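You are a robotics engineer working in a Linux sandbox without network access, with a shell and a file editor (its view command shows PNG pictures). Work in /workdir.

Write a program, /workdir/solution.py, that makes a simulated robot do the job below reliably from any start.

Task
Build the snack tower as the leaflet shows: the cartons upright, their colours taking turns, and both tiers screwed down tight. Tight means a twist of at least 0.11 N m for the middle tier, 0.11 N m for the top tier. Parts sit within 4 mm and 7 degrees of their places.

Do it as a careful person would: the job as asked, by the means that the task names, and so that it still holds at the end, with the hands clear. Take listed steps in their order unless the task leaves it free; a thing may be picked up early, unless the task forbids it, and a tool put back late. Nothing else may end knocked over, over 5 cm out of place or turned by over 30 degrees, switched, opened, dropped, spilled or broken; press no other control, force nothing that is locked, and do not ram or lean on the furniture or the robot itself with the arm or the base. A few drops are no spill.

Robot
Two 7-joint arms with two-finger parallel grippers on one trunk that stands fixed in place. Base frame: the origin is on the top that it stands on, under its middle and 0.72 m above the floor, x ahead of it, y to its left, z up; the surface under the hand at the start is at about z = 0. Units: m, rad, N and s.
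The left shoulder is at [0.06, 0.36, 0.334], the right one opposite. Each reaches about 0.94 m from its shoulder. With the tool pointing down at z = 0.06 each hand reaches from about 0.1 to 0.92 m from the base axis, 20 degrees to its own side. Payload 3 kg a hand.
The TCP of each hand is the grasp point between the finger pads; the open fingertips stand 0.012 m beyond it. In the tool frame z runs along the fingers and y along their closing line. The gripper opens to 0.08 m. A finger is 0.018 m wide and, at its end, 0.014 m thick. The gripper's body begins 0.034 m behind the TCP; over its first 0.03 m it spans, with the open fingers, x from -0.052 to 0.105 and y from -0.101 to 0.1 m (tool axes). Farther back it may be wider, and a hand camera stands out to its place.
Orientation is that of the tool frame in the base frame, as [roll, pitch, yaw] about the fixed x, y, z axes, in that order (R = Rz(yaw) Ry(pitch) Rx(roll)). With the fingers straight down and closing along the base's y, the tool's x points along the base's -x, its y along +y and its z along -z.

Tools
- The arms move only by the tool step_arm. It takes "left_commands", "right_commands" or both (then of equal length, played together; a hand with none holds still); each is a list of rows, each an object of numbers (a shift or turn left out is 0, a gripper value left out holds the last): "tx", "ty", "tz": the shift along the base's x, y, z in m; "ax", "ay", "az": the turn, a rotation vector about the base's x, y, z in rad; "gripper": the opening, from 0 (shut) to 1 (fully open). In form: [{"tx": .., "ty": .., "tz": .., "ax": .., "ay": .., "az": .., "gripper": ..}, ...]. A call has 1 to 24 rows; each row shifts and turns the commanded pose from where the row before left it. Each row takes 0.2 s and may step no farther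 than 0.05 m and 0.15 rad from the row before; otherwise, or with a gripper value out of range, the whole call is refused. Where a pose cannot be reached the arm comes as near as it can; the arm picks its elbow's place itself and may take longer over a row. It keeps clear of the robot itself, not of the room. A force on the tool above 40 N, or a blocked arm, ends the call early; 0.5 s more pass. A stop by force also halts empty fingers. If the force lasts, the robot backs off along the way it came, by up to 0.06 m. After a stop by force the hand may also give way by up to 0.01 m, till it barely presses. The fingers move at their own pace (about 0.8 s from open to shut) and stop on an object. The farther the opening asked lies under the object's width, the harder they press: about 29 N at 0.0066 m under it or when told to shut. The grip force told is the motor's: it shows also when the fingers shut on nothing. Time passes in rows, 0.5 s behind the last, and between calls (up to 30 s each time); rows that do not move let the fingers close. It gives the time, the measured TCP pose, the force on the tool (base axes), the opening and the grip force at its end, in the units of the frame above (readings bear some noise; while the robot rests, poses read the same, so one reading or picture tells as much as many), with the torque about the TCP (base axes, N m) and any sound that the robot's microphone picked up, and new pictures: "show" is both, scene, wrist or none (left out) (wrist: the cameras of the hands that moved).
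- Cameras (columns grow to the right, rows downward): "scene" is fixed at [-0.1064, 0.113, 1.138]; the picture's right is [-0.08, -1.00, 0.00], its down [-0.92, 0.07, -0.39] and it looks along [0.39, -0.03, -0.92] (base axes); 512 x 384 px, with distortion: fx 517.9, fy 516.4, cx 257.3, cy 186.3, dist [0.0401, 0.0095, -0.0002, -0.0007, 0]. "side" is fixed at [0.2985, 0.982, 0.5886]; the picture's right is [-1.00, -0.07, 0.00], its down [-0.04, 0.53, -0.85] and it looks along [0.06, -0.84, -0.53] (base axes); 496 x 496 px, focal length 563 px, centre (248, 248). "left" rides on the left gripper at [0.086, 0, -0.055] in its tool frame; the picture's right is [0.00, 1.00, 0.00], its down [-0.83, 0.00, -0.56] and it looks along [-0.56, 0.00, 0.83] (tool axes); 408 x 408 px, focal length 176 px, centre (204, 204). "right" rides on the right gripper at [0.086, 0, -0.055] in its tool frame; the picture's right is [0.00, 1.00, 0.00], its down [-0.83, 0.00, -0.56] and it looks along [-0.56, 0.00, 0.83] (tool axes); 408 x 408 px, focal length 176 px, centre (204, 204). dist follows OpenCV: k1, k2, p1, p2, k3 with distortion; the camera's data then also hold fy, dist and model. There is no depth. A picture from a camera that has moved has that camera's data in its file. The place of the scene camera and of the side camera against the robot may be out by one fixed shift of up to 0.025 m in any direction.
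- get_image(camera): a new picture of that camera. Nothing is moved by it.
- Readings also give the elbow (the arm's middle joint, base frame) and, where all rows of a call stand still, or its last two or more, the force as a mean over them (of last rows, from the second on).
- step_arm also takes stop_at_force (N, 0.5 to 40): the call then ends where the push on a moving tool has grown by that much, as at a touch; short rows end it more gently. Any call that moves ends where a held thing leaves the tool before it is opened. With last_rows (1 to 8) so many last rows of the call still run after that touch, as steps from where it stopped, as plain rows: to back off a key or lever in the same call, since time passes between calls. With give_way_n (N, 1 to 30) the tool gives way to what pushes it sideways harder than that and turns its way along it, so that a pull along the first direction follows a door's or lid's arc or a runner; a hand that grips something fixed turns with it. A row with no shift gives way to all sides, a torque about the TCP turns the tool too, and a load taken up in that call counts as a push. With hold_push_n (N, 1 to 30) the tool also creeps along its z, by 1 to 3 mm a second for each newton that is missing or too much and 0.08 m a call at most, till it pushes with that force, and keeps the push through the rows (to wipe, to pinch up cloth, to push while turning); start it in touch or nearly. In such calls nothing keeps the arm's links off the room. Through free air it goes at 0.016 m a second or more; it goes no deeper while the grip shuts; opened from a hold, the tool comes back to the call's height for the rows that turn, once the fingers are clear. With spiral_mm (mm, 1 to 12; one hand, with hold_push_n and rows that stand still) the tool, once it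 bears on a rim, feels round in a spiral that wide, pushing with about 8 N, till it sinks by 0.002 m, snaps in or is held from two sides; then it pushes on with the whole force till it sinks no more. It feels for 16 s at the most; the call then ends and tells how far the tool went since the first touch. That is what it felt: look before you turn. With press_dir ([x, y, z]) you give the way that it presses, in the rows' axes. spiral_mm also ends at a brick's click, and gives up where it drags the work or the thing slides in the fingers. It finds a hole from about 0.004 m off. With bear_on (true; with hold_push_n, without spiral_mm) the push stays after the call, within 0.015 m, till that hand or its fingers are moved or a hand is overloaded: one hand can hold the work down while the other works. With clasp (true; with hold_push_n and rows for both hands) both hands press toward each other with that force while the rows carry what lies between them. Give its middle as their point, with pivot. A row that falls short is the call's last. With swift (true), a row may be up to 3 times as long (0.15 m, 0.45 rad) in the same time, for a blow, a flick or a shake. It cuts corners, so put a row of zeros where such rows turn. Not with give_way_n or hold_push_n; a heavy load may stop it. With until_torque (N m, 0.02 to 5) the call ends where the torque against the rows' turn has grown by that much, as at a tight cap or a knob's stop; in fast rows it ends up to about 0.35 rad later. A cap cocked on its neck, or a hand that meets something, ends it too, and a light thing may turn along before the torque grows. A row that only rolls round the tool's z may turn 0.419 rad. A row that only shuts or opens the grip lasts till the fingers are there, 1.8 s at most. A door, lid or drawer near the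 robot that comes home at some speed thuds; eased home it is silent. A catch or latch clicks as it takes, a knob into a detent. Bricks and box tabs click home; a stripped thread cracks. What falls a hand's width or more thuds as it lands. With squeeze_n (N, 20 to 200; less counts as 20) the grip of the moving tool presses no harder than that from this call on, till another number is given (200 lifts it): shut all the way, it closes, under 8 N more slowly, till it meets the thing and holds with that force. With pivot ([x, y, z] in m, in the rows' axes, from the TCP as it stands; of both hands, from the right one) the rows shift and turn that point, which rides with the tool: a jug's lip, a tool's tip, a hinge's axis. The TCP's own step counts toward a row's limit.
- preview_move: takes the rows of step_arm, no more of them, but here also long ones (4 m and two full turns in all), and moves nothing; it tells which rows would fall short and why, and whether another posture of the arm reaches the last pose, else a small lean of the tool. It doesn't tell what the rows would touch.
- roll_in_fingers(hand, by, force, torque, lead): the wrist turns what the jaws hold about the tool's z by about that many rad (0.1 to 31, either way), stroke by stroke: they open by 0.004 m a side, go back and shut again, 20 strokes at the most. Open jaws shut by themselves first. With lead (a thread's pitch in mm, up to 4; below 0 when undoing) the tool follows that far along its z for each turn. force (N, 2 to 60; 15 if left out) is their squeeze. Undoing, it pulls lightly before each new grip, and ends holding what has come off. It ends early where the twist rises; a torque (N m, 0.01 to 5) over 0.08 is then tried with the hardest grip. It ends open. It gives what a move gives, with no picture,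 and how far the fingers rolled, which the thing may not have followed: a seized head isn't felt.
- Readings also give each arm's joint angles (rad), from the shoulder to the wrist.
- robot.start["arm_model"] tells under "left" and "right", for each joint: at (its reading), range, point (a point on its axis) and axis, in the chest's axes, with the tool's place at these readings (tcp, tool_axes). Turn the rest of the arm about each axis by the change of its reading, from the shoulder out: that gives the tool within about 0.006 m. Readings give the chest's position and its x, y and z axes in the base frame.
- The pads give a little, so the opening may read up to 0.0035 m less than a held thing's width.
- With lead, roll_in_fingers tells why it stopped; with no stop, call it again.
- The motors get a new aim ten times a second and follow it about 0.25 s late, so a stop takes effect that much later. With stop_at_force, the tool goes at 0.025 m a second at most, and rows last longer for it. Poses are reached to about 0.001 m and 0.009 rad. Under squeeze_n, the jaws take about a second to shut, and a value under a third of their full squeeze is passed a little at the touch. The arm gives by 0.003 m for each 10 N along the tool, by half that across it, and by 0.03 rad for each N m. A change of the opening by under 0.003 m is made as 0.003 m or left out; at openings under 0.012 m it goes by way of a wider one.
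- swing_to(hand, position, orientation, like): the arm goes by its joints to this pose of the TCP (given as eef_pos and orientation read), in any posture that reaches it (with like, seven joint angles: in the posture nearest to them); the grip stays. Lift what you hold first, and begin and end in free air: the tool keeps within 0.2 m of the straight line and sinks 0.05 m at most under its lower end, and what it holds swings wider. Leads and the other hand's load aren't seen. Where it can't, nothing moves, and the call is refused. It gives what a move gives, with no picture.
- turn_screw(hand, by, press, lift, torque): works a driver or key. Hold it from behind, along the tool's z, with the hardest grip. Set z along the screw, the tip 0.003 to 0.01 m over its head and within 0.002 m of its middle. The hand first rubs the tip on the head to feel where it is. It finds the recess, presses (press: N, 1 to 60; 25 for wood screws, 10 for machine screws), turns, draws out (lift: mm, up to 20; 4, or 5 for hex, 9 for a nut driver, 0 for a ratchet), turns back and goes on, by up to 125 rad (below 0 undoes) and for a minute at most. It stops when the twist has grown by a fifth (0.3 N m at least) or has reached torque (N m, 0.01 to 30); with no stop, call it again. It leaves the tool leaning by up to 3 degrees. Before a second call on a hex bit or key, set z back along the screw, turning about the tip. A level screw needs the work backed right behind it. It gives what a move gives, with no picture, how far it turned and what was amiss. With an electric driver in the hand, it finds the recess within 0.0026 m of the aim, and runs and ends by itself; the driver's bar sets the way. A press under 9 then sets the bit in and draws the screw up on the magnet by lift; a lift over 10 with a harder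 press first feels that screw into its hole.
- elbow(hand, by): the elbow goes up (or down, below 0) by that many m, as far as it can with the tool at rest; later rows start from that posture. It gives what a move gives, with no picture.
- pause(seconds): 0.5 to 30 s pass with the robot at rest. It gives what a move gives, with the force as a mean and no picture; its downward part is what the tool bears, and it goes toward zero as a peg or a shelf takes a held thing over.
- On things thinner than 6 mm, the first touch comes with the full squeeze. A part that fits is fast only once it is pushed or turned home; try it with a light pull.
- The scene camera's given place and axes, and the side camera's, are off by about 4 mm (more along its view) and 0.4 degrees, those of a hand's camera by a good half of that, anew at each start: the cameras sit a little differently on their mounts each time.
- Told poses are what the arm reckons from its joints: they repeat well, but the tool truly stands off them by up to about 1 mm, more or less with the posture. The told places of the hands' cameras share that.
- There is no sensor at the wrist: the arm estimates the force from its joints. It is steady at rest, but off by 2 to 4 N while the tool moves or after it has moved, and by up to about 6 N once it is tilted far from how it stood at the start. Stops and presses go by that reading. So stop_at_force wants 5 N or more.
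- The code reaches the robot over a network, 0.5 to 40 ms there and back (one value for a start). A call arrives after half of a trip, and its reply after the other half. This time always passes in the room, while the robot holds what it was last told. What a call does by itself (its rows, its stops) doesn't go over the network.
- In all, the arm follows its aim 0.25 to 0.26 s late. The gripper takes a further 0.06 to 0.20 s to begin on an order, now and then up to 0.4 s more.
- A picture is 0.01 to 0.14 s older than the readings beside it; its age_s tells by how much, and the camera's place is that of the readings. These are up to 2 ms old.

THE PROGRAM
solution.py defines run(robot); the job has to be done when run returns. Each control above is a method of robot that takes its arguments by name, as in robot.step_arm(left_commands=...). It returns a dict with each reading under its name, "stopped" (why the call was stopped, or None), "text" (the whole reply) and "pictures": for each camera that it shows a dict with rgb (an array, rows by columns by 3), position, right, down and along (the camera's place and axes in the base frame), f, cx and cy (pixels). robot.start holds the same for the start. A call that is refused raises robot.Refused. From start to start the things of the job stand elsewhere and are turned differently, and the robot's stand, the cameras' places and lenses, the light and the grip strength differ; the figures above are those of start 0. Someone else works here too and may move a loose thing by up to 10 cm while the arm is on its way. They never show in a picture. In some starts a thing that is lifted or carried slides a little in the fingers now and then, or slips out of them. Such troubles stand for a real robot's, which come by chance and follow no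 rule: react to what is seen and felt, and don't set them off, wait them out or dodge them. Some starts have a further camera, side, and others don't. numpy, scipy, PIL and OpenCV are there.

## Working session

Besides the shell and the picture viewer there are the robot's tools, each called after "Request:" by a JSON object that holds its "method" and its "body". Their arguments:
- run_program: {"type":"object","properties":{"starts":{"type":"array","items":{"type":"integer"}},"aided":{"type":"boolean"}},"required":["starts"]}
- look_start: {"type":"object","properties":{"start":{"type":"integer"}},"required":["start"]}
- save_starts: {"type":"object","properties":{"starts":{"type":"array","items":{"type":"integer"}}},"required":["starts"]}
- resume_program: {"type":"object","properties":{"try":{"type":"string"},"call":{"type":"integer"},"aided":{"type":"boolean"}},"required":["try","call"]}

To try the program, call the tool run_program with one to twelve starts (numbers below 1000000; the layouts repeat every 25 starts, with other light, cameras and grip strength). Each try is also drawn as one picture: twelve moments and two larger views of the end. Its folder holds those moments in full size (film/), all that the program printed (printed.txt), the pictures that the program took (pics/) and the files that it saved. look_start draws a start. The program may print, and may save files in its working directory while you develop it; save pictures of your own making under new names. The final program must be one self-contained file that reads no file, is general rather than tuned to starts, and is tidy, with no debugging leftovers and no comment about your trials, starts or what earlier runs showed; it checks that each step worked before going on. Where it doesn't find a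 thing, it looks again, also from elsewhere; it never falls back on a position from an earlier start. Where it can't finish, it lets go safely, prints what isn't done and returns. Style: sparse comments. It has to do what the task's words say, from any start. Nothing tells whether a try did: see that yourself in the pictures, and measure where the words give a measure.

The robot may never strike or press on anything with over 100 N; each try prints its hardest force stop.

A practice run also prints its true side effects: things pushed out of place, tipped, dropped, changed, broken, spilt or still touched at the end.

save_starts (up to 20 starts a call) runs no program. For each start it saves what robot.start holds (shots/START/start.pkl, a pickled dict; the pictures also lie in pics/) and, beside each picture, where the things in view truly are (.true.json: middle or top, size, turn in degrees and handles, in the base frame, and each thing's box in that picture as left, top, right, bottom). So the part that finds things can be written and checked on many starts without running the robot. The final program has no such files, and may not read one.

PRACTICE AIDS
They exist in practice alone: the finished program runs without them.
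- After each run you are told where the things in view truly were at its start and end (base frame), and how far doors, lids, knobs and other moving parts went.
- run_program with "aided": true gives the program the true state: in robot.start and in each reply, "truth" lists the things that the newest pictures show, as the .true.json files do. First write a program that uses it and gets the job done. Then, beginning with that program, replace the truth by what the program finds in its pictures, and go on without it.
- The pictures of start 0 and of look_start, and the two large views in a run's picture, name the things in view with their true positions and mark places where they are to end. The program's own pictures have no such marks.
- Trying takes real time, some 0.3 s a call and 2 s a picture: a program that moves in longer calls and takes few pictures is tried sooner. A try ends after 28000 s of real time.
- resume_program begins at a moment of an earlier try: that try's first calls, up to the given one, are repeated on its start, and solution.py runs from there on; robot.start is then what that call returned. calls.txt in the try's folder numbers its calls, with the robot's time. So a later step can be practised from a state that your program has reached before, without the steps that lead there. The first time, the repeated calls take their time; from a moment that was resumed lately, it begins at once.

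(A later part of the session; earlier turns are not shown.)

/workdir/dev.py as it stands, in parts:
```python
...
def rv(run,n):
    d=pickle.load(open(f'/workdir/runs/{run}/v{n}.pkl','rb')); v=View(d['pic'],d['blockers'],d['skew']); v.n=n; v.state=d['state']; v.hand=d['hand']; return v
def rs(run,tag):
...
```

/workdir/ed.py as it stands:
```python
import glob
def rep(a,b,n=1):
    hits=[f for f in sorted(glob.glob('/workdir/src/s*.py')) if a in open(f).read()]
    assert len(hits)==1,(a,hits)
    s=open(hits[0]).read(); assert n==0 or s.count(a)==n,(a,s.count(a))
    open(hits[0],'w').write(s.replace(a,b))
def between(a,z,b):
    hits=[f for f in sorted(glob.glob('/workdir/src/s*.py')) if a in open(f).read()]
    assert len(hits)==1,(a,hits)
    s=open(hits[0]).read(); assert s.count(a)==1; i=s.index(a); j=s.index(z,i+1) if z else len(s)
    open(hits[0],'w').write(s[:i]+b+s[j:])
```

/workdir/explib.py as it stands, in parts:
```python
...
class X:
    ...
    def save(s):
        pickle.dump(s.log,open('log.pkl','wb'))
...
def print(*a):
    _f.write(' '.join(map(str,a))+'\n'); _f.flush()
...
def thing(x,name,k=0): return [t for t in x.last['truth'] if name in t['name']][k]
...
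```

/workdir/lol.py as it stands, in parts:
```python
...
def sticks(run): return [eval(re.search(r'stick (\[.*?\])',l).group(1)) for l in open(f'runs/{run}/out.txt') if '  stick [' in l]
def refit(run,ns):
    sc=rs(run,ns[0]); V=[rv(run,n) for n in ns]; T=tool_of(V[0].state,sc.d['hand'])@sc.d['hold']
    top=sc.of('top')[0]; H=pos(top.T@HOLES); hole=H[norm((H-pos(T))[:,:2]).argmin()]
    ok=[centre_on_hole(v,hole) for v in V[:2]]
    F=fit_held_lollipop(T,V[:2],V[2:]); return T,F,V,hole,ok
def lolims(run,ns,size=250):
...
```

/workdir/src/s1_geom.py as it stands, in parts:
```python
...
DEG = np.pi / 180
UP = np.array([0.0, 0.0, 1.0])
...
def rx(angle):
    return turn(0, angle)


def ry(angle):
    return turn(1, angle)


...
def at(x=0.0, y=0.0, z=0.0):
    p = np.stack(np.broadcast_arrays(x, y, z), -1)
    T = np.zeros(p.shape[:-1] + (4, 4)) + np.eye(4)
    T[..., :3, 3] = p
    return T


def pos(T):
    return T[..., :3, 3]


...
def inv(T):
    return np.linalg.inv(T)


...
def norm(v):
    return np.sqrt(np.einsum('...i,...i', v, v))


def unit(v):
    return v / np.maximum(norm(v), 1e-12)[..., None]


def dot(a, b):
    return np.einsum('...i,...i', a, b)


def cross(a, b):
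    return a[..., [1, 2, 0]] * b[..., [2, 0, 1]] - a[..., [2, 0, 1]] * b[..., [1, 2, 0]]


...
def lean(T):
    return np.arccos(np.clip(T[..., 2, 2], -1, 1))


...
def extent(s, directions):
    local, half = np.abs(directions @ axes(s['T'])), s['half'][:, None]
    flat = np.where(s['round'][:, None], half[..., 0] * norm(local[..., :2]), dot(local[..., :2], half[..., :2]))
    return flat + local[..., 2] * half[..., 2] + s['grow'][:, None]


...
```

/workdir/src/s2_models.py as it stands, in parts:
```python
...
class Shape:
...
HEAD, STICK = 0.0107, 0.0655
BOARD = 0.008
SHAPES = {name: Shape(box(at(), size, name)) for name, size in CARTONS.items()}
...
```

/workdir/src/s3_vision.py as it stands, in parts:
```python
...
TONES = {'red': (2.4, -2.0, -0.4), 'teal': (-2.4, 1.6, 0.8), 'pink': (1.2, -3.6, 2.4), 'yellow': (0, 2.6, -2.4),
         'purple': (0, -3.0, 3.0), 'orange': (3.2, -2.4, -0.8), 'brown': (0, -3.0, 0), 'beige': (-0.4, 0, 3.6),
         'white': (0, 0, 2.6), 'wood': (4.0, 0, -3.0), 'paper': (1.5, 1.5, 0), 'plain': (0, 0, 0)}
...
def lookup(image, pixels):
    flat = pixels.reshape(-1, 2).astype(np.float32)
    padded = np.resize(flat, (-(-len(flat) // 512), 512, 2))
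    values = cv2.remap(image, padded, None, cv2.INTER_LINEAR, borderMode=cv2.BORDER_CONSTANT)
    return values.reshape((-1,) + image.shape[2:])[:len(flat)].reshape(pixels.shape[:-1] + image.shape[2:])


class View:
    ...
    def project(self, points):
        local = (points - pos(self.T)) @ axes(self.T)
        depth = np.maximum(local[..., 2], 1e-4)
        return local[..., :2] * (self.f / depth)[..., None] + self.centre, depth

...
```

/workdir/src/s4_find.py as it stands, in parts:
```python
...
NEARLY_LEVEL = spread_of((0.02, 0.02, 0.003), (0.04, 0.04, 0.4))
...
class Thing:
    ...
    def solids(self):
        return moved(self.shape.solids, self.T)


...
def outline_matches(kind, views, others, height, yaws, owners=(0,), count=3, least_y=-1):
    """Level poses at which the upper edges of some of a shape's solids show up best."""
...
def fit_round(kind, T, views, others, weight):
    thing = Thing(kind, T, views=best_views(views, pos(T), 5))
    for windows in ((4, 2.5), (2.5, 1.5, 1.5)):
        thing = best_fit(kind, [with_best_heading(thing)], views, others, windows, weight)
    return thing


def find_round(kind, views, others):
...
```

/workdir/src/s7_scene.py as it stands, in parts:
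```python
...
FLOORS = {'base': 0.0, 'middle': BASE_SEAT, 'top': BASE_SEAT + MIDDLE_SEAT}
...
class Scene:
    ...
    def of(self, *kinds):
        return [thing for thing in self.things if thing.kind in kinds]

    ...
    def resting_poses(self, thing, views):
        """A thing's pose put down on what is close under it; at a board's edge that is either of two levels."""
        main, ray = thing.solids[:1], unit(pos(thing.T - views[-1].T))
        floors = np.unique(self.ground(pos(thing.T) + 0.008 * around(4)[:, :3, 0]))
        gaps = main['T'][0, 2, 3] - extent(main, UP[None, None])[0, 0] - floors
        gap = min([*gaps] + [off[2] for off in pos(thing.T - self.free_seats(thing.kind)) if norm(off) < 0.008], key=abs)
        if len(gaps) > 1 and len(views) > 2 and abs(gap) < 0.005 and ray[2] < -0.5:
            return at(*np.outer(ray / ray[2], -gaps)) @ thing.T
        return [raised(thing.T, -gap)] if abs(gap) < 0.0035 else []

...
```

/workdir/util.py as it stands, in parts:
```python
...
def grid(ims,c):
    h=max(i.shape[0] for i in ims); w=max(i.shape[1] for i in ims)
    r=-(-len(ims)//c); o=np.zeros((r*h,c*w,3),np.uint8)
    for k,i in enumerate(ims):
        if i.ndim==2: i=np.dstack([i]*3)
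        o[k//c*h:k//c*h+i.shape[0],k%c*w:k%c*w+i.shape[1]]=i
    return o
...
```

View /workdir/v/a.png

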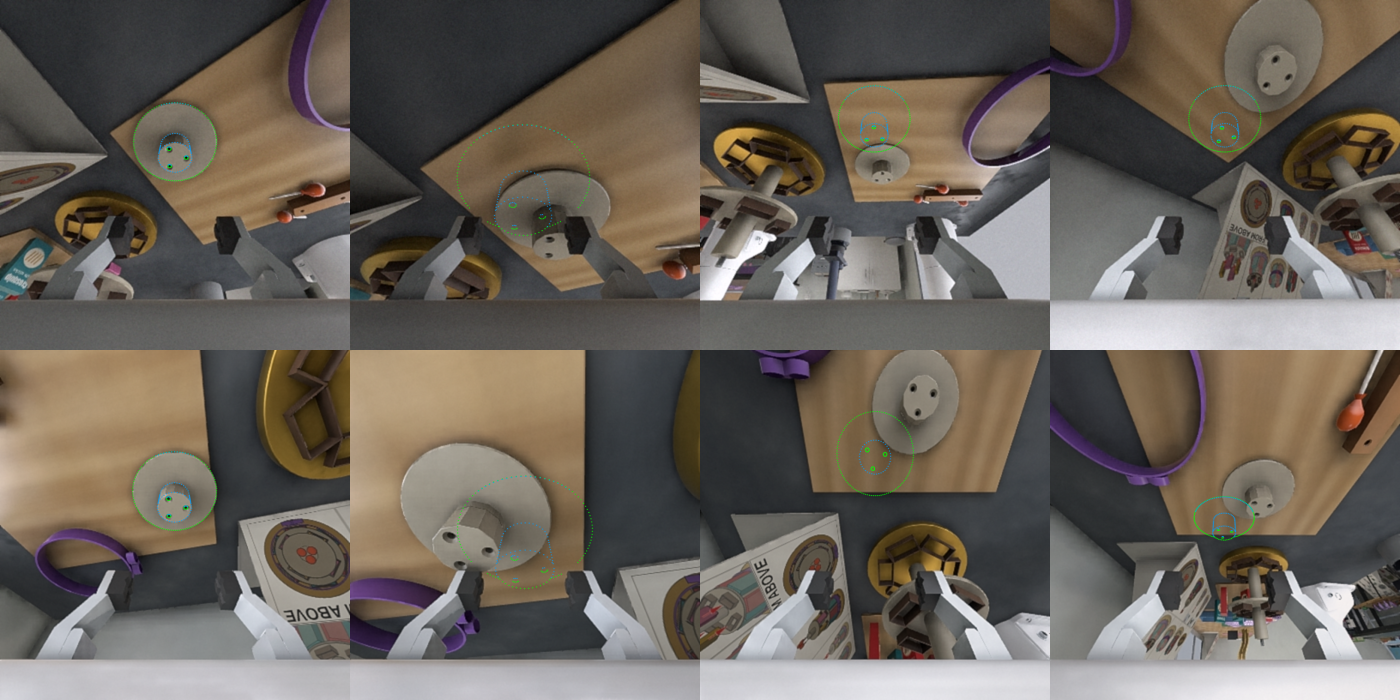

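```bash
cd /workdir && export OMP_NUM_THREADS=1 && sed -n '/^def mean_tone/,/^HUES/p' src/s4_find.py; grep -n -A12 "^def top_shape\|^def top_tier" src/s2_models.py | head -20
```

```text
def mean_tone(views, paint, points, apart_from=join()):
    total, count = 0.0, 1e-6
    for view in views:
        pixels = view.project(points)[0]
        valid = view.shows(pixels) & (lookup(np.float32(cover(view, apart_from)), pixels) == 0)
        total = total + np.log(lookup(view.rgb, pixels) + 10) @ TONES[paint] * valid
        count = count + valid
    return total / count + np.zeros(points.shape[:-1])


def with_best_heading(thing):
    """The pose turned so that the pockets, holes or bow lie where the views show them."""
    if thing.kind == 'hoop':
        paint, wall = 'purple', thing.solids[:-1]
        marks = np.stack(mesh(np.linspace(-0.024, 0.024, 13), [-0.086, -0.091], [0.011, 0.016]), 1)
    else:
        paint, wall, e = 'brown', join(), thing.shape.edges
        e = e[(thing.shape.solids['paint'][e['owner']] == paint) & ((e['a'] + e['b'])[:, 2] > 0.9)]
        marks = e['p'] - 0.001 * (e['a'] + e['b'])
    poses = thing.T @ around(180)
    scores = mean_tone(thing.views, paint, apply(poses, marks), wall).mean(1)
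    return thing.T if thing.kind == 'hoop' and scores.max() < 0.6 else poses[scores.argmax()]


def fit_round(kind, T, views, others, weight):
    thing = Thing(kind, T, views=best_views(views, pos(T), 5))
    for windows in ((4, 2.5), (2.5, 1.5, 1.5)):
        thing = best_fit(kind, [with_best_heading(thing)], views, others, windows, weight)
    return thing


def find_round(kind, views, others):
    found = []
    for T in outline_matches(kind, views, others, 0 if kind == 'base' else BOARD, [0], range(24 if kind == 'hoop' else 1)):
        found.append(fit_round(kind, T, views, others, LEVEL if kind == 'base' else NEARLY_LEVEL))
        if found[-1].quality > 0.6:
            break
    return max(found, key=lambda thing: thing.quality)


def find_straight(kind, views, others):
    if kind == 'holder':
        poses = outline_matches(kind, views, others, BOARD, np.arange(-30, 31, 2) * DEG, (1, 2, 3), 8)
        return best_fit(kind, poses, views, others, weight=LEVEL)
    if kind == 'side table':
        poses = outline_matches(kind, views, others, 0, [0], least_y=0.4)
    else:
        poses = outline_matches(kind, views, others, 0, np.arange(-21, 22, 1.5) * DEG)
    return best_fit(kind, poses, views, others, (9, 5, 2.5), LEVEL)


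def paint_masks(view):
    hue, saturation, value = cv2.split(cv2.cvtColor(view.rgb, cv2.COLOR_RGB2HSV))
    return {paint: ((hue - low) % 360 < high - low) & (saturation > least) & (value * saturation > 20)
            for paint, (low, high, least) in HUES.items()}


def paint_volume(paint, views, others, height):
    """On a grid over the table: positive where all views show this paint, negative where one looks through."""
    heights = np.arange(0, height, CELL)
    images, rough = [], 0
    for view in views:
        masks = paint_masks(view)
        own = cv2.morphologyEx(np.uint8(masks[paint]), cv2.MORPH_CLOSE, np.ones((5, 5)))
        own[cover(view, grown(others[others['paint'] == paint], 0.002))] = 0
        unsure = np.uint8(np.any(list(masks.values()), 0) | cover(view, others[others['paint'] == 'beige']))
        for contour in cv2.findContours(own, cv2.RETR_EXTERNAL, cv2.CHAIN_APPROX_SIMPLE)[0]:
            cv2.fillPoly(own, [contour], 1)
            cv2.fillConvexPoly(unsure, cv2.convexHull(contour), 1)
        unsure = cv2.morphologyEx(unsure, cv2.MORPH_CLOSE, np.ones((9, 9))) | cv2.dilate(own, np.ones((5, 5)))
        images.append(np.float32(np.dstack([own, (1 - own) * (1 - 0.9 * unsure)]) * unblocked(view)[..., None]))
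        rough = rough + np.array([on_plane(view, images[-1], z, GRID_X[::2], GRID_Y[::2]) for z in heights[3::3]])
    likely = np.argwhere((rough[..., 0] > 1.5) & (rough[..., 0] > 2 * rough[..., 1]))[:, 1:] * 2
    if not len(likely):
        return np.zeros((1, 1, 1), np.float32), np.zeros(3)
    low, high = np.maximum(likely.min(0) - 16, 0), likely.max(0) + 16
    xs, ys = GRID_X[low[0]:high[0]], GRID_Y[low[1]:high[1]]
    votes = np.stack([sum(on_plane(view, image, z, xs, ys) for view, image in zip(views, images)) for z in heights], 2)
    volume = np.maximum((votes[..., 0] - 3 * votes[..., 1] - 0.7) / (votes.sum(-1) + 1), -0.6)
    return volume, np.array([xs[0], ys[0], 0])


def in_volume(volume, corner, points):
    cells = np.round((points - corner) / CELL).astype(int)
    inside = ((cells >= 0) & (cells < volume.shape)).all(-1)
    return np.where(inside, volume[tuple(np.moveaxis(cells * inside[..., None], -1, 0))], -0.6)


def carve(volume, corner, solids):
    cells = np.argwhere(volume > -0.3)
    points = cells * CELL + corner
    for k in range(len(solids)):
        inside = norm(nearest_in(solids[k:k + 1], points) - points) <= solids['grow'][k] + 1e-9
        volume[tuple(cells[inside].T)] = -0.3


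def carton_guesses(size, volume, corner, seed, count=4):
    """Poses near a seed at which a box takes in most of the paint."""
    poses = np.array([rz(yaw) @ ry(tip) @ rz(roll) for tip in np.arange(0, 91, 15) * DEG
                      for yaw in np.linspace(0, 2 * np.pi, int(23 * np.sin(tip)) + 1, endpoint=False)
                      for roll in np.arange(0, 180, 15) * DEG if tip < 1.5 or yaw < 3.1])
    grid = np.stack(mesh([-0.4, 0, 0.4], [-0.33, 0.33], [-0.44, -0.15, 0.15, 0.44]), 1) * size
    moves = np.vstack([np.zeros(3), np.eye(3), -np.eye(3)])
    centres = np.tile(seed, (len(poses), 1))
    first = np.stack(mesh([-0.22, 0, 0.22], [0], np.linspace(-0.36, 0.36, 5)), 1) * size
    for shifts, keep in ((first, 500), (moves * 0.005, 300), (moves * 0.004, 200), (moves * 0.003, 100), (moves * 0.002, 100)):
        tried = centres[:, None] + apply(poses, shifts)
        scores = in_volume(volume, corner, tried[:, :, None] + apply(poses, grid)[:, None]).mean(2)
        rise = np.abs(poses[:, None, 2, :3])
        scores += 0.06 * (rise.max(2) > 0.99) - np.clip(5 * np.abs(tried[..., 2] - rise @ size / 2 - 0.004), 0.02, 0.08)
        order = np.argsort(-scores.max(1))[:keep]
        poses, centres = poses[order], tried[order, scores[order].argmax(1)]
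    guesses = []
    for T, score in zip(placed(poses, centres), scores.max(1)[order]):
        if score > 0 and all(np.abs(np.diag(axes(T).T @ axes(G))).min() < 0.93 or norm(pos(T) - pos(G)) > 0.012
                             for G in guesses[:count]):
            guesses.append(T)
    return guesses[:count]


def lollipop_guesses(head, views, count=3):
    """Poses with the stick along the brightest lines that leave a head."""
    yaw, tip = mesh(np.arange(0, 360, 3) * DEG, np.array([0, 40, 55, 63, 70, 76, 82, 89, 96, 104]) * DEG)
    poses = at(*head) @ rz(yaw) @ ry(tip)
    sticks = apply(poses, -np.linspace(0.026, STICK - 0.004, 8)[:, None] * UP)
    scores = np.zeros(len(poses))
    for view in views:
        aside = 0.0045 * unit(cross(poses[:, None, :3, 2], sticks - pos(view.T)))
        left, middle, right = mean_tone([view], 'white', np.stack([sticks - aside, sticks, sticks + aside]))
        scores += np.clip(middle - np.maximum(left, right), 0, 1).mean(1)
    guesses = []
    for _ in range(count):
        guesses.append(poses[scores.argmax()])
        scores[poses[:, :3, 2] @ guesses[-1][:3, 2] > 0.95] = -1
    return guesses


def find_painted(kind, wanted, views, others, height):
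    """Up to so many cartons or lollipops of a kind, apart from those among the other solids."""
    volume, corner = paint_volume('orange' if kind == 'lollipop' else kind, views, others, height)
    carve(volume, corner, others[others['paint'] != 'brown'])
    found = []
    for _ in range(wanted + 5):
        smooth = ndimage.uniform_filter(volume, 4 if kind == 'lollipop' else 6, mode='constant')
        if smooth.max() < 0.05 or sum(thing.quality > 0.55 for thing in found) >= wanted:
            break
        seed = np.array(np.unravel_index(smooth.argmax(), smooth.shape)) * CELL + corner - CELL / 2
        if kind == 'lollipop':
            guesses = lollipop_guesses(seed, best_views(views, seed, 5))
        else:
            guesses = carton_guesses(CARTONS[kind], volume, corner, seed)
        taken = ball(seed, 0.018)
        if guesses:
            thing = best_fit(kind, guesses, views, join(others, solids_of(found)), (5, 3, 2))
            core = thing.shape.solids[0]
            inside = in_volume(volume, corner, apply(thing.T, sphere_points(60) * (0.9 * core['half'] + 0.5 * core['grow'])))
            thing.quality *= np.clip(0.6 + 1.3 * inside.mean(), 0, 1)
            if thing.quality > 0.3 and clearance(thing.solids[None], solids_of(found))[0] > -0.004:
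                found.append(thing)
                taken = join(ball(seed, 0.008), grown(thing.solids, 0.002))
        carve(volume, corner, taken)
    return sorted(found, key=lambda thing: -thing.quality)[:wanted]


def find_hoop(views, others, seats):
    """The hoop lying flat, on its seat, or at any slant along a circle through three spots of its paint."""
    found = [find_round('hoop', views, others)]
    if found[0].quality < 0.6:
        volume, corner = paint_volume('purple', views, others, 0.16)
        spots = np.vstack([np.argwhere(volume > 0.2), np.zeros((1, 3))]) * CELL + corner
        a, b, c = spots[np.random.default_rng(0).integers(len(spots), size=(3, 6000))]
        u, v, n = a - c, b - c, cross(a - c, b - c)
        centres = c + cross(dot(u, u)[:, None] * v - dot(v, v)[:, None] * u, n) / (2 * dot(n, n)[:, None] + 1e-12)
        n = unit(n * np.sign(n[:, 2:]))
        poses = at(*centres.T) @ rz(np.arctan2(n[:, 1], n[:, 0])) @ ry(np.arccos(np.minimum(n[:, 2], 1))) @ at(z=-HOOP_HEIGHT / 2)
        ring = (around(30)[:, None, :3, 0] * HOOP_RADIUS + np.outer([0.2, 0.8], UP) * HOOP_HEIGHT).reshape(-1, 3)
        scores = in_volume(volume, corner, apply(poses, ring)).mean(1)
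        found += [fit_round('hoop', T, views, others, LOOSE) for T in [*seats[:1], *poses[np.argsort(-scores)[:3]]]]
    return max(found, key=lambda thing: thing.quality)


def centre_on_hole(view, hole):
    """Shifts a view so that it shows a hole just where it is taken to be; tells whether it shows one."""
    shifts = np.stack(mesh(*[np.arange(-0.006, 0.0061, 0.00025)] * 2, [0]), 1) @ axes(view.T).T
    inner, outer = (mean_tone([view], 'brown', hole + shifts[:, None] + radius * around(12)[:, :3, 0]) for radius in (0.002, 0.0053))
    contrast = inner.mean(1) - outer.mean(1) - outer.std(1)
    view.T = at(*-shifts[contrast.argmax()]) @ view.T
    return contrast.max() > 0.15


def fit_held_lollipop(T, views, backgrounds):
    """Its pose near a guess: the head by its colour, the stick by the background that it hides."""
    def evidence(poses, view, background):
        change = cv2.GaussianBlur(np.sqrt(view.rgb + 30) - np.sqrt(background.rgb + 30), (0, 0), 0.6)
        noise = np.median(norm(change[3:] - change[:-3])) + 0.01
        line = apply(poses, np.outer(np.linspace(-0.028, 0.002 - STICK, 24), UP))
        side = unit(cross(poses[:, :3, 2], pos(poses - view.T)))[:, None]
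        ridge = sum(share * lookup(change, view.project(line + aside * side)[0])
                    for aside, share in ((-0.0032, -1), (-0.001, 1), (0.001, 1), (0.0032, -1)))
        return np.log1p(norm(ridge.reshape(-1, 4, 6, 3).mean(2)) / noise).mean(1)

    T = best = placed(T, pos(fit_pose(SHAPES['head'], T, views, join(), (9, 5, 3, 1.5), weight=spread_of(0.003, 0.1))[0]))
    for steps in (np.arange(-40, 41), np.arange(-1, 1.1, 0.2)):
        poses = (best @ rx(steps * DEG)[:, None] @ ry(steps * DEG)).reshape(-1, 4, 4)
        shown = np.array([evidence(poses, *pair) for pair in zip(views, backgrounds)])
        k = (shown.sum(0) - 0.2 * np.log1p((lean(inv(T) @ poses) / (2 * DEG)) ** 2)).argmax()
        best = poses[k]
    return Thing('lollipop', best, np.tanh(shown[:, k].mean() / 3))


def print_evidence(carton, views, others):
    """Positive where the pale disc of the print lies toward the carton's -z, as on an upright one."""
    size, total = CARTONS[carton.kind], 0.0
    for view in views:
        toward = (pos(view.T) - pos(carton.T)) @ axes(carton.T)
        spots = np.stack(mesh([-0.2, 0, 0.2], [np.sign(toward[1]) / 2], [0.11, 0.16, 0.21, 0.26]), 1) * size
        spots = apply(carton.T, np.vstack([spots, spots * (1, 1, -1)]))
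        shown = (view.shows(view.project(spots)[0]) & ~hidden(view, spots, others)).reshape(2, -1).all(0)
        upper, lower = mean_tone([view], carton.kind, spots).reshape(2, -1)
        total += (np.clip(upper - lower, -1, 1) * shown).mean() * max(abs(unit(toward)[1]) - 0.12, 0) * 0.25 / norm(toward)
    return total
```

```bash
cd /workdir && export OMP_NUM_THREADS=1 && sed -n '/^def on_plane/,/^def best_fit/p' src/s4_find.py; python - <<'E'
from dev import *
print(SHAPES['top'].solids[['half','paint']], SHAPES['top'].solids['T'][:,2,3])
for run in ('027_start28','027_start37'):
    sc=rs(run,24); 
    for k in (25,28,31):
        V=[rv(run,n) for n in range(22,k)]
        M=outline_matches('top',V,sc.solids(),BOARD,[0],range(1)); print(k,[(pos(T)[:2].round(3),round(fit_round('top',T,V,sc.solids(),NEARLY_LEVEL).quality,2)) for T in M])
E
```

```text
def on_plane(view, image, z, xs=GRID_X, ys=GRID_Y):
    """A picture laid on a level plane; zero where it doesn't reach."""
    K = np.array([[view.f, 0, view.centre[0]], [0, view.f, view.centre[1]], [0, 0, 1]])
    plane = np.stack([(0, ys[1] - ys[0], 0), (xs[1] - xs[0], 0, 0), (xs[0], ys[0], z) - pos(view.T)], 1)
    flat = cv2.warpPerspective(image, K @ axes(view.T).T @ plane, (len(ys), len(xs)),
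                               flags=cv2.INTER_LINEAR | cv2.WARP_INVERSE_MAP)
    x, y = xs[:, None] - view.T[0, 3], ys - view.T[1, 3]
    flat[(x * x + y * y > 0.42 ** 2) | (x * view.T[0, 2] + y * view.T[1, 2] < (view.T[2, 3] - z) * view.T[2, 2])] = 0
    return flat


def outline_matches(kind, views, others, height, yaws, owners=(0,), count=3, least_y=-1):
    """Level poses at which the upper edges of some of a shape's solids show up best."""
    shape = SHAPES[kind]
    e = shape.edges[np.isin(shape.edges['owner'], owners) & ((shape.edges['a'] + shape.edges['b'])[:, 2] > 0.9)]
    e = e[dot(e['a'], e['p']) > 0] if kind == 'hoop' else e
    e = e[::max(1, len(e) // 48)]
    ways = around(16)[:, :2, 0]
    steps, seen = np.zeros((8, len(GRID_X), len(GRID_Y)), np.float32), 0.7
    for view in views:
        tone = np.log(view.rgb + 10) @ np.float32(TONES[shape.solids['paint'][owners[0]]])
        valid = np.float32(unblocked(view) & ~cover(view, others))
        tone, valid = cv2.split(on_plane(view, np.dstack([tone, valid]), height + e['p'][0, 2]))
        valid = cv2.erode(np.float32(valid > 0.99), np.ones((3, 3)))
        slope = [cv2.Sobel(tone, cv2.CV_32F, 1 - k, k) * valid / 3 for k in (1, 0)]
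        steps += np.clip(-np.tensordot(np.float32(ways[:8]), slope, 1), -1, 1)
        seen = seen + valid
    pad = int(shape.radius / CELL) + 2
    steps = np.pad(np.concatenate([steps, -steps]) / seen, ((0, 0), (pad, pad), (pad, pad)))
    scores = np.zeros((len(yaws), len(GRID_X), len(GRID_Y)), np.float32)
    for score, yaw in zip(scores, yaws):
        cells = np.round(apply(rz(yaw), e['p']) / CELL).astype(int) + pad
        for (i, j, _), k in zip(cells, (apply(rz(yaw), e['a'] + e['b'])[:, :2] @ ways.T).argmax(1)):
            score += steps[k, i:i + len(GRID_X), j:j + len(GRID_Y)]
    scores[..., GRID_Y < least_y], poses = -1e9, []
    for _ in range(count):
        k, i, j = np.unravel_index(scores.argmax(), scores.shape)
        poses.append(at(GRID_X[i], GRID_Y[j], height) @ rz(yaws[k]))
        scores[:, max(i - 5, 0):i + 6, max(j - 5, 0):j + 6] = -1e9
    return poses


def best_fit(kind, poses, views, others, windows=(4, 2.5, 1.5), weight=LOOSE, count=5):
[([0.056 , 0.056 , 0.0005], 'beige') ([0.05  , 0.05  , 0.002 ], '') ([0.02  , 0.02  , 0.0153], 'beige') ([0.0023, 0.0023, 0.0001], 'brown')
 ([0.0023, 0.0023, 0.0001], 'brown') ([0.0023, 0.0023, 0.0001], 'brown')] [0.004  0.002  0.0198 0.0337 0.0337 0.0337]
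25 [(array([ 0.648, -0.006]), 0.33), (array([ 0.651, -0.042]), 0.11), (array([ 0.615, -0.276]), 0.1)]
28 [(array([ 0.648, -0.006]), 0.34), (array([0.009, 0.003]), 0.35), (array([ 0.57 , -0.006]), 0.36)]
31 [(array([ 0.648, -0.006]), 0.34), (array([ 0.408, -0.6  ]), 0.21), (array([ 0.345, -0.6  ]), 0.17)]
25 [(array([0.618, 0.039]), 0.21), (array([0.618, 0.057]), 0.21), (array([0.618, 0.021]), 0.13)]
28 [(array([ 0.3  , -0.432]), 0.2), (array([0.618, 0.039]), 0.19), (array([0.501, 0.096]), 0.15)]
31 [(array([ 0.3  , -0.432]), 0.21), (array([0.624, 0.054]), 0.23), (array([ 0.288, -0.393]), 0.26)]
```

```bash
cd /workdir && export OMP_NUM_THREADS=1 && python - <<'E'
from ed import *
rep("""    found = []
    for T in outline_matches(kind, views, others, 0 if kind == 'base' else BOARD,""","""    found, standing = [], others[others['T'][:, 2, 3] > 0.6 * BOARD]
    for T in outline_matches(kind, views, standing, 0 if kind == 'base' else BOARD,""")
rep("""        main, ray = thing.solids[:1], unit(pos(thing.T - views[-1].T))
""","""        main, ray = thing.solids[:1 + (thing.kind in FLOORS)], unit(pos(thing.T - views[-1].T))
""")
rep("""        gaps = main['T'][0, 2, 3] - extent(main, UP[None, None])[0, 0] - floors
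""","""        gaps = (main['T'][:, 2, 3] - extent(main, UP[None, None])[:, 0]).min() - floors
""")
from dev import *
for k in ('base','middle','top','hoop'):
    m=SHAPES[k].solids[:2]; print(k,m['T'][:,2,3]-extent(m,UP[None,None])[:,0])
for run in ('027_start28','027_start37'):
    sc=rs(run,24); 
    for k in (25,28):
        V=[rv(run,n) for n in range(22,k)]
        t=find_round('top',V,sc.solids()); print(pos(t.T),t.quality)
E
python lol.py 027_start41:3,5,7 027_start32:4
```

```text
base [0.001 0.   ]
middle [0.0035 0.    ]
top [0.0035 0.    ]
hoop [0. 0.]
[ 0.3967 -0.161   0.0087] 0.8140279346123245
[ 0.3967 -0.1611  0.0087] 0.8232616582657106
[ 0.3746 -0.1481  0.0085] 0.8323026409087636
[ 0.3746 -0.1482  0.0086] 0.833860028295951
```

View /workdir/v/a.png

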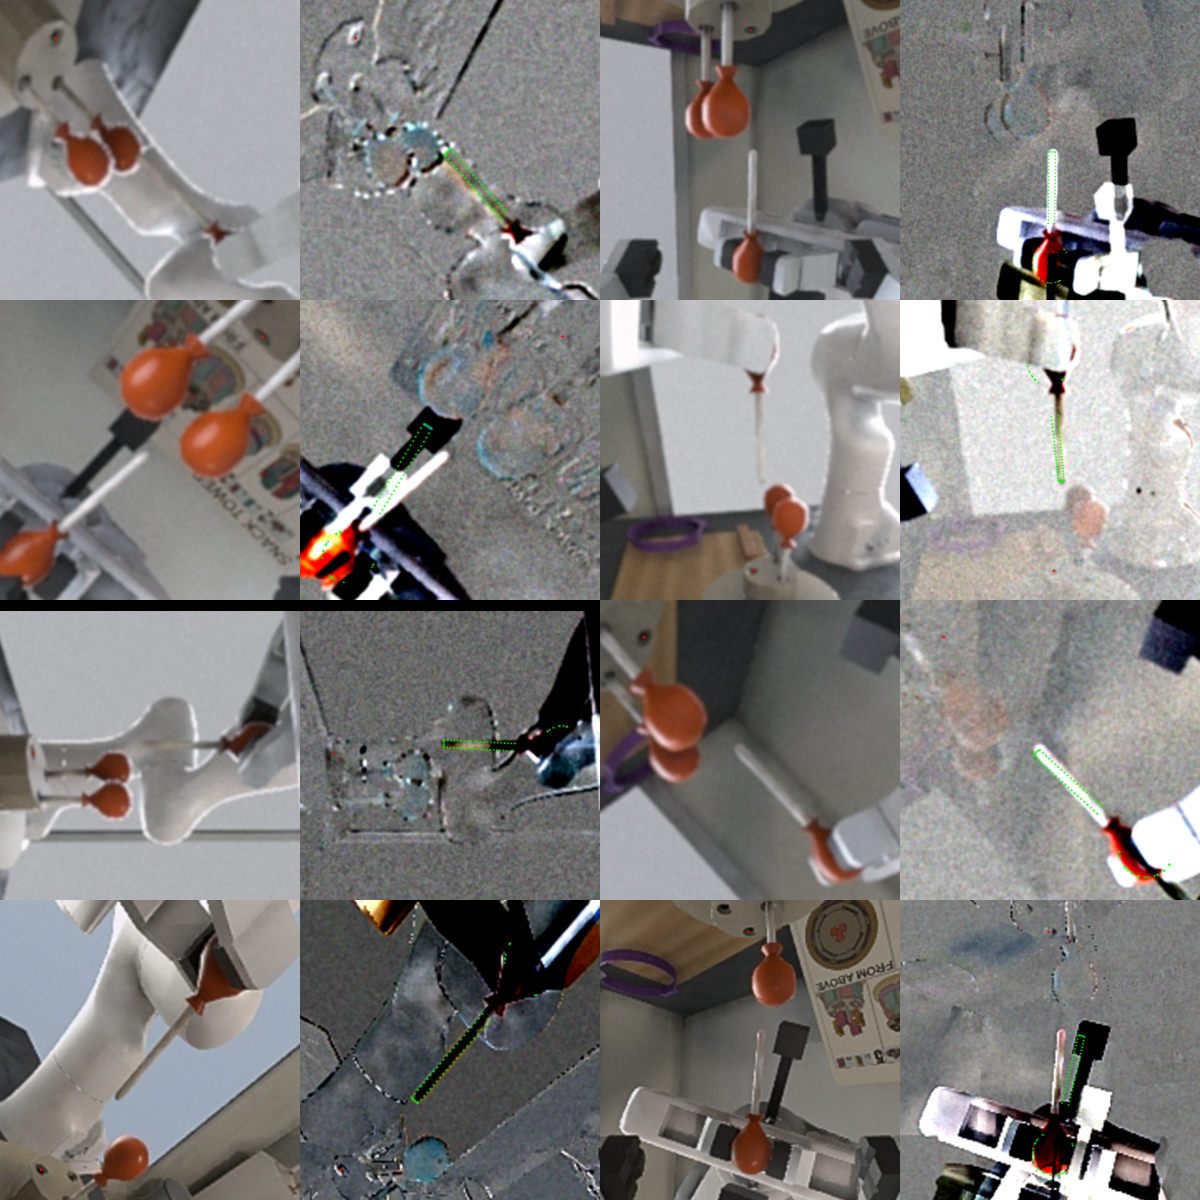

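```bash
cd /workdir && export OMP_NUM_THREADS=1 && grep -n -i "lollipop\|'head'\|^TONES" -A1 src/s2_models.py src/s3_vision.py | cut -c1-220; grep -n "^HOLE\|HOLE_DEPTH =" src/s2_models.py; python - <<'E'
from lol import *
ims=[]
for run,k,i in (('027_start41',3,1),('027_start32',4,1),('027_start41',5,0)):
    T0,F,V,hole,ok=refit(run,sticks(run)[k]); v=V[i]
    g=[g for g in V[0].state['truth'] if 'lolli' in g['name'] and g['centre'][2]>.27][0]; print({k:x for k,x in g.items() if k!='name'})
sc=rs('027_start41',sticks('027_start41')[5][0]); v=rv('027_start41',sticks('027_start41')[5][0])
for t in [t for t in sc.of('lollipop') if t.seated]:
    side=unit(cross(UP,pos(t.T-v.T))); X,Z=np.meshgrid(np.arange(-.016,.016,.0001),np.arange(.016,-.034,-.0001))
    im=lookup(v.rgb,v.project(pos(t.T)+X[...,None]*side+Z[...,None]*UP)[0]).astype(np.uint8); im[10::50,::3]=255; im[::3,10::50]=255; ims.append(im)
save('a',grid(ims,2))
E
```

```text
src/s2_models.py:127:SHAPES['lollipop'] = Shape(ball((0, 0, 0), HEAD, 'orange'), drum(0.0072, -0.014, -0.004), drum(0.0045, -0.024, -0.014),
src/s2_models.py-128-                           drum(0.0018, 0.0012 - STICK, -0.022, 'white'), step=0.002)
src/s2_models.py:129:SHAPES['head'] = Shape(SHAPES['lollipop'].solids[:3])
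src/s2_models.py-130-SHAPES['holder'] = Shape(box(at(z=0.01), (0.0237, 0.14, 0.02), 'plain'),
--
src/s3_vision.py:6:TONES = {'red': (2.4, -2.0, -0.4), 'teal': (-2.4, 1.6, 0.8), 'pink': (1.2, -3.6, 2.4), 'yellow': (0, 2.6, -2.4),
src/s3_vision.py-7-         'purple': (0, -3.0, 3.0), 'orange': (3.2, -2.4, -0.8), 'brown': (0, -3.0, 0), 'beige': (-0.4, 0, 3.6),
111:POCKET_DEPTH, HOLE_DEPTH = 0.012, 0.020
113:HOLES = around(3) @ at(0, 0.0135, 0.035)
{'centre': [0.327, 0.022, 0.314], 'size': [0.021, 0.021, 0.076], 'yaw': -13.0, 'tilt': 7, 'foot_top_z': [0.275, 0.353]}
{'centre': [0.309, -0.088, 0.313], 'size': [0.021, 0.021, 0.076], 'yaw': 47.0, 'tilt': 6, 'foot_top_z': [0.274, 0.353]}
{'centre': [0.325, 0.017, 0.314], 'size': [0.021, 0.021, 0.076], 'yaw': 2.0, 'tilt': 5, 'foot_top_z': [0.275, 0.353]}
```

View /workdir/v/a.png

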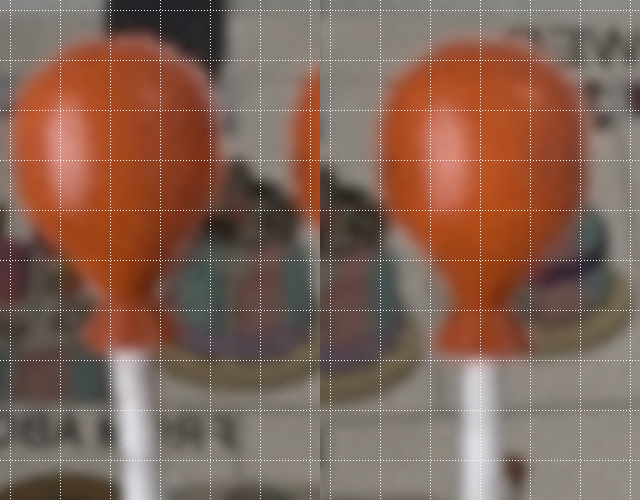

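```bash
cd /workdir && export OMP_NUM_THREADS=1 && python - <<'E'
from ed import *
rep("SHAPES['head'] = Shape(SHAPES['lollipop'].solids[:3])\n","""# The wrapper's outline: radius and height of points on it, and the way out from each.
WRAPPER = np.array([(9.3, 5.3, 0.9, 0.5), (10.7, 0, 1, 0), (9.8, -5, 1, -0.3), (8.2, -8, 0.9, -0.5), (6.6, -10, 0.8, -0.6),
                    (4.2, -13, 0.8, -0.6), (3, -15.5, 1, 0), (3.7, -17.3, 1, 0.3), (4.4, -19, 1, 0.3), (2, -20.5, 0, -1)]) / 1000
""")
between("def fit_held_lollipop(","def print_evidence",'''def lollipop_evidence(poses, view, background):
    """How plainly a view shows a pale stick that isn't in its background, and a wrapper, at each of some poses."""
    def sample(image, aside, z):
        points = pos(poses)[:, None] + side[:, None] * np.reshape(aside, (-1, 1)) + poses[:, None, :3, 2] * z[:, None]
        return lookup(image, view.project(points)[0])

    def ridge(image):
        left, a, b, right = (sample(image, aside, np.linspace(-0.025, 0.002 - STICK, 24)).reshape(-1, 6, 4, 3).mean(2)
                             for aside in (-0.0031, -0.0009, 0.0009, 0.0031))
        return np.sqrt(np.maximum(dot(a - left, b - right), 0)), a.mean(2)

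    side, now = unit(cross(poses[:, :3, 2], pos(poses - view.T))), np.log(view.rgb + 30)
    (plain, _), (new, _), pale = ridge(now), ridge(now - np.log(background.rgb + 30)), ridge(view.rgb)[1] > 50
    orange = np.clip(np.log(view.rgb + 10) @ np.float32(TONES['orange']) / 2 - 0.2, 0, 1)
    inner, outer = (sum(sample(orange, sense * r, z).mean(1) for sense in (1, -1))
                    for r, z in ((WRAPPER[:, :2] + way * WRAPPER[:, 2:]).T for way in (-1, 1)))
    return (np.log1p(np.minimum(new, 2 * plain) / 0.03) * pale).mean(1), inner - 1.5 * outer


def fit_held_lollipop(T, views, backgrounds):
    """Its pose near a guess, from views of it and views of the same place without it."""
    def scores(poses):
        unlikely = 0.15 * np.log1p((lean(inv(T) @ poses) / (4 * DEG)) ** 2) + 0.3 * np.log1p((norm(pos(poses - T)) / 0.003) ** 2)
        return sum(sum(lollipop_evidence(poses, *pair)) for pair in zip(views, backgrounds)) - unlikely

    steps, random = np.arange(-50, 51, 1.5) * DEG, np.random.default_rng(0)
    poses = (T @ rx(steps)[:, None] @ ry(steps)).reshape(-1, 4, 4)
    for spread, keep in ((0.0025, 40), (0.0015, 20), (0.0008, 10), (0.0004, 5), (0.0002, 2)):
        best = poses[np.argsort(-scores(poses))[:keep]]
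        x, y, z, a, b = random.normal(0, spread, (5, 3000 // keep, 1))
        near = best @ at(x / 2, y / 2, z - 0.045) @ rx(a / 0.04) @ ry(b / 0.04) @ at(z=0.045)
        poses = np.concatenate([best, near.reshape(-1, 4, 4)])
    best = poses[scores(poses).argmax()]
    return Thing('lollipop', best, np.mean([lollipop_evidence(best[None], *pair)[0] for pair in zip(views, backgrounds)]))


''')
E
time python lol.py 027_start32 027_start36 027_start41 027_start49 | sed 's/np.True_/T/g; s/np.False_/F/g; s/array//g; s/027_start//'; python lol.py 027_start41:3,5,7 027_start32:4
```

```text
32 37 [T, T] q 2.26 nominal tilt 0.9 fit 42.7 [(44, ([-0.1, -0.6, -0.2]))]
32 41 [T, T] q 2.14 nominal tilt 0.7 fit 4.3 [(5, ([ 0.4, -0.2,  0.1]))]
32 45 [T, T] q 2.51 nominal tilt 0.7 fit 5.6 [(6, ([-1. , -2.2,  0.4]))]
32 53 [T, T] q 2.25 nominal tilt 0.6 fit 1.6 [(2, ([-0.2,  0.5, -0.3]))]
32 57 [T, T] q 2.43 nominal tilt 0.6 fit 5.1 [(6, ([-1. ,  0.3,  1. ]))]
32 61 [T, T] q 2.45 nominal tilt 1.5 fit 9.8 [(10, ([0.4, 0.3, 0.1]))]
32 126 [T, T] q 1.73 nominal tilt 0.6 fit 0.2 [(1, ([-0.2,  0.3,  0.1]))]
36 31 [T, T] q 1.96 nominal tilt 1.5 fit 0.4 [(3, ([ 2.3, -2.3, -1.7]))]
36 35 [T, T] q 2.84 nominal tilt 0.2 fit 3.0 [(3, ([ 0.9, -0.3,  0.2]))]
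36 50 [T, T] q 2.19 nominal tilt 0.9 fit 1.0 [(2, ([ 1.2,  0.3, -0. ]))]
36 63 [T, T] q 1.43 nominal tilt 1.3 fit 8.0 [(6, ([ 0.9, -0.1,  1. ]))]
41 71 [T, T] q 2.72 nominal tilt 0.8 fit 7.5 [(6, ([ 0.2, -0.1, -0.4]))]
41 75 [T, T] q 2.17 nominal tilt 0.1 fit 1.5 [(2, ([-1.5, -1. ,  0.4]))]
41 95 [T, T] q 1.09 nominal tilt 1.5 fit 2.2 [(1, ([-0.8, -0.7,  0.5]))]
41 115 [T, T] q 2.10 nominal tilt 0.5 fit 0.4 [(7, ([ 0.8, -1.8, -0.7]))]
41 119 [T, T] q 2.26 nominal tilt 0.5 fit 2.0 [(4, ([ 0.6, -1.7,  0.7]))]
41 123 [T, T] q 1.90 nominal tilt 0.8 fit 4.8 [(5, ([ 1. , -1.3,  0.8]))]
41 127 [T, T] q 2.29 nominal tilt 0.2 fit 1.3 [(2, ([ 0.3, -2.8, -0.7]))]
41 131 [T, T] q 2.35 nominal tilt 0.7 fit 2.0 [(1, ([-1.5, -2. ,  0.6]))]
41 135 [T, T] q 2.64 nominal tilt 0.4 fit 4.1 [(7, ([-0.6, -0.7,  0.4]))]
41 139 [T, T] q 2.71 nominal tilt 0.3 fit 3.0 [(4, ([-0.3, -1.4,  1.9]))]
41 150 [T, T] q 2.72 nominal tilt 0.4 fit 2.2 [(1, ([-0.2, -1.4,  0.5]))]
41 154 [T, T] q 2.77 nominal tilt 0.4 fit 0.7 [(2, ([-0.2, -0.4,  0.9]))]
49 38 [T, T] q 2.59 nominal tilt 0.7 fit 1.6 [(1, ([ 0.3, -1.1,  0.5]))]
49 52 [T, T] q 2.66 nominal tilt 1.3 fit 1.9 [(2, ([ 1. , -1.1,  1.4]))]
49 87 [T, T] q 2.12 nominal tilt 1.3 fit 0.3 [(2, ([ 0.2, -1.5,  0.6]))]
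real	1m11.309s
user	1m7.532s
sys	0m3.729s
```

View /workdir/v/a.png

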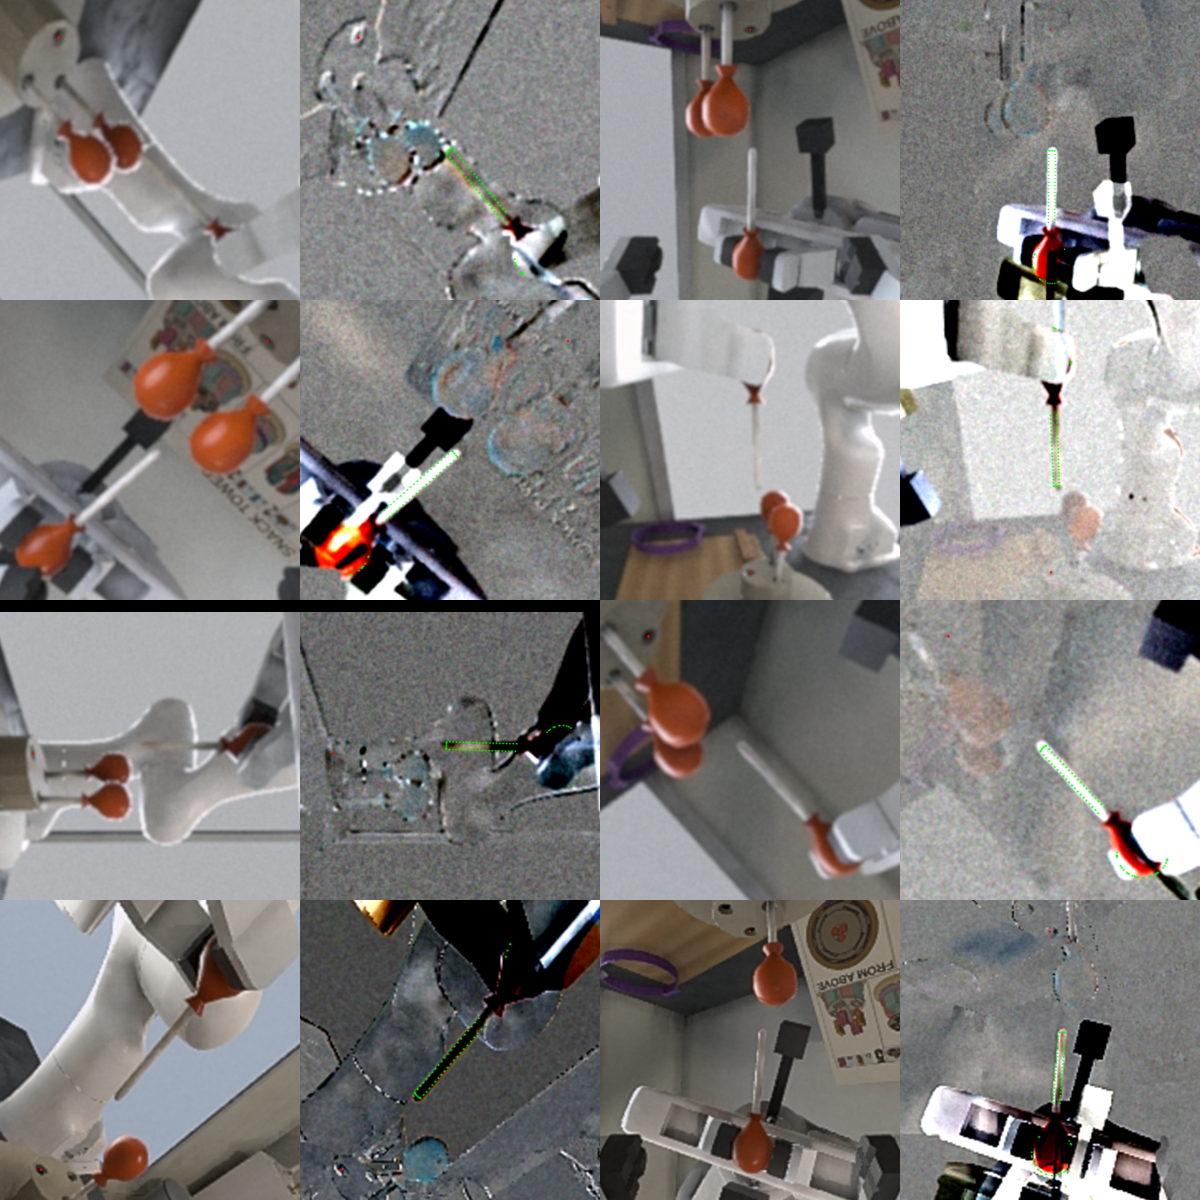

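```bash
cd /workdir && export OMP_NUM_THREADS=1 && grep 'PUT seat lol' runs/027_start41/out.txt | cut -c45-130 | uniq -c; grep -h 'stick \[' runs/027_start41/out.txt | grep -o 'shifts.*\]' | tr -d "'" | paste - - - ; python - <<'E'
from lol import *
save('a',grid(lolims('027_start41',sticks('027_start41')[3],420)[:2]+lolims('027_start36',sticks('027_start36')[0],420),3))
E
```

```text
      1 n 74 -> [0.307 0.009 0.266] lean 0 left cost 0.9 w21 tilt 66 [0.0s]
      1  -> [0.307 0.009 0.266] lean 0 left cost 1.1 w21 tilt 61 [0.0s]
      1 n 91 -> [0.309 0.032 0.266] lean 0 right cost 1.1 w21 tilt 71 [0.0s]
      1 n 96 -> [0.328 0.019 0.266] lean 0 right cost 1.7 w21 tilt 77 [0.0s]
      1  -> [0.328 0.019 0.266] lean 0 right cost 2.4 w21 tilt 75 [0.0s]
      1  -> [0.328 0.019 0.266] lean 0 right cost 3.1 w21 tilt 76 [0.0s]
      1  -> [0.328 0.019 0.266] lean 0 right cost 3.4 w21 tilt 75 [0.0s]
      1  -> [0.328 0.019 0.266] lean 0 right cost 4.0 w21 tilt 73 [0.0s]
      1  -> [0.328 0.019 0.266] lean 0 right cost 4.3 w21 tilt 71 [0.0s]
      1  -> [0.328 0.019 0.266] lean 0 right cost 5.5 w21 tilt 70 [0.0s]
      1 n 80 -> [0.328 0.019 0.266] lean 0 right cost 1.2 w21 tilt 60 [0.0s]
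      1  -> [0.328 0.019 0.266] lean 0 right cost 2.1 w21 tilt 62 [0.0s]
      1  -> [0.328 0.019 0.266] lean 0 right cost 2.6 w21 tilt 62 [0.0s]
shifts [(0.2 -0.3 -0.7), (0.4 -0.0 -0.4)]	shifts [(-0.9 0.1 -0.5), (0.0 -0.4 -0.3)]	shifts [(0.7 0.0 -1.1), (0.1 0.4 -1.5)]
shifts [(0.5 -1.1 -2.0), (0.3 -0.0 -1.7)]	shifts [(0.6 -1.1 -2.2), (0.3 0.6 -1.6)]	shifts [(0.1 -0.3 -1.4), (1.1 0.6 -1.0)]
shifts [(0.2 -0.7 -2.1), (0.5 0.2 -1.7)]	shifts [(0.5 -1.1 -2.0), (-0.4 -0.0 -1.4)]	shifts [(0.8 -0.1 -1.1), (0.5 0.1 -2.0)]
shifts [(0.1 -1.0 -2.0), (0.2 0.2 -1.8)]	shifts [(0.6 0.2 -1.1), (0.3 0.0 -1.5)]	shifts [(0.8 -0.1 -1.1), (0.7 0.2 -1.7)]
```

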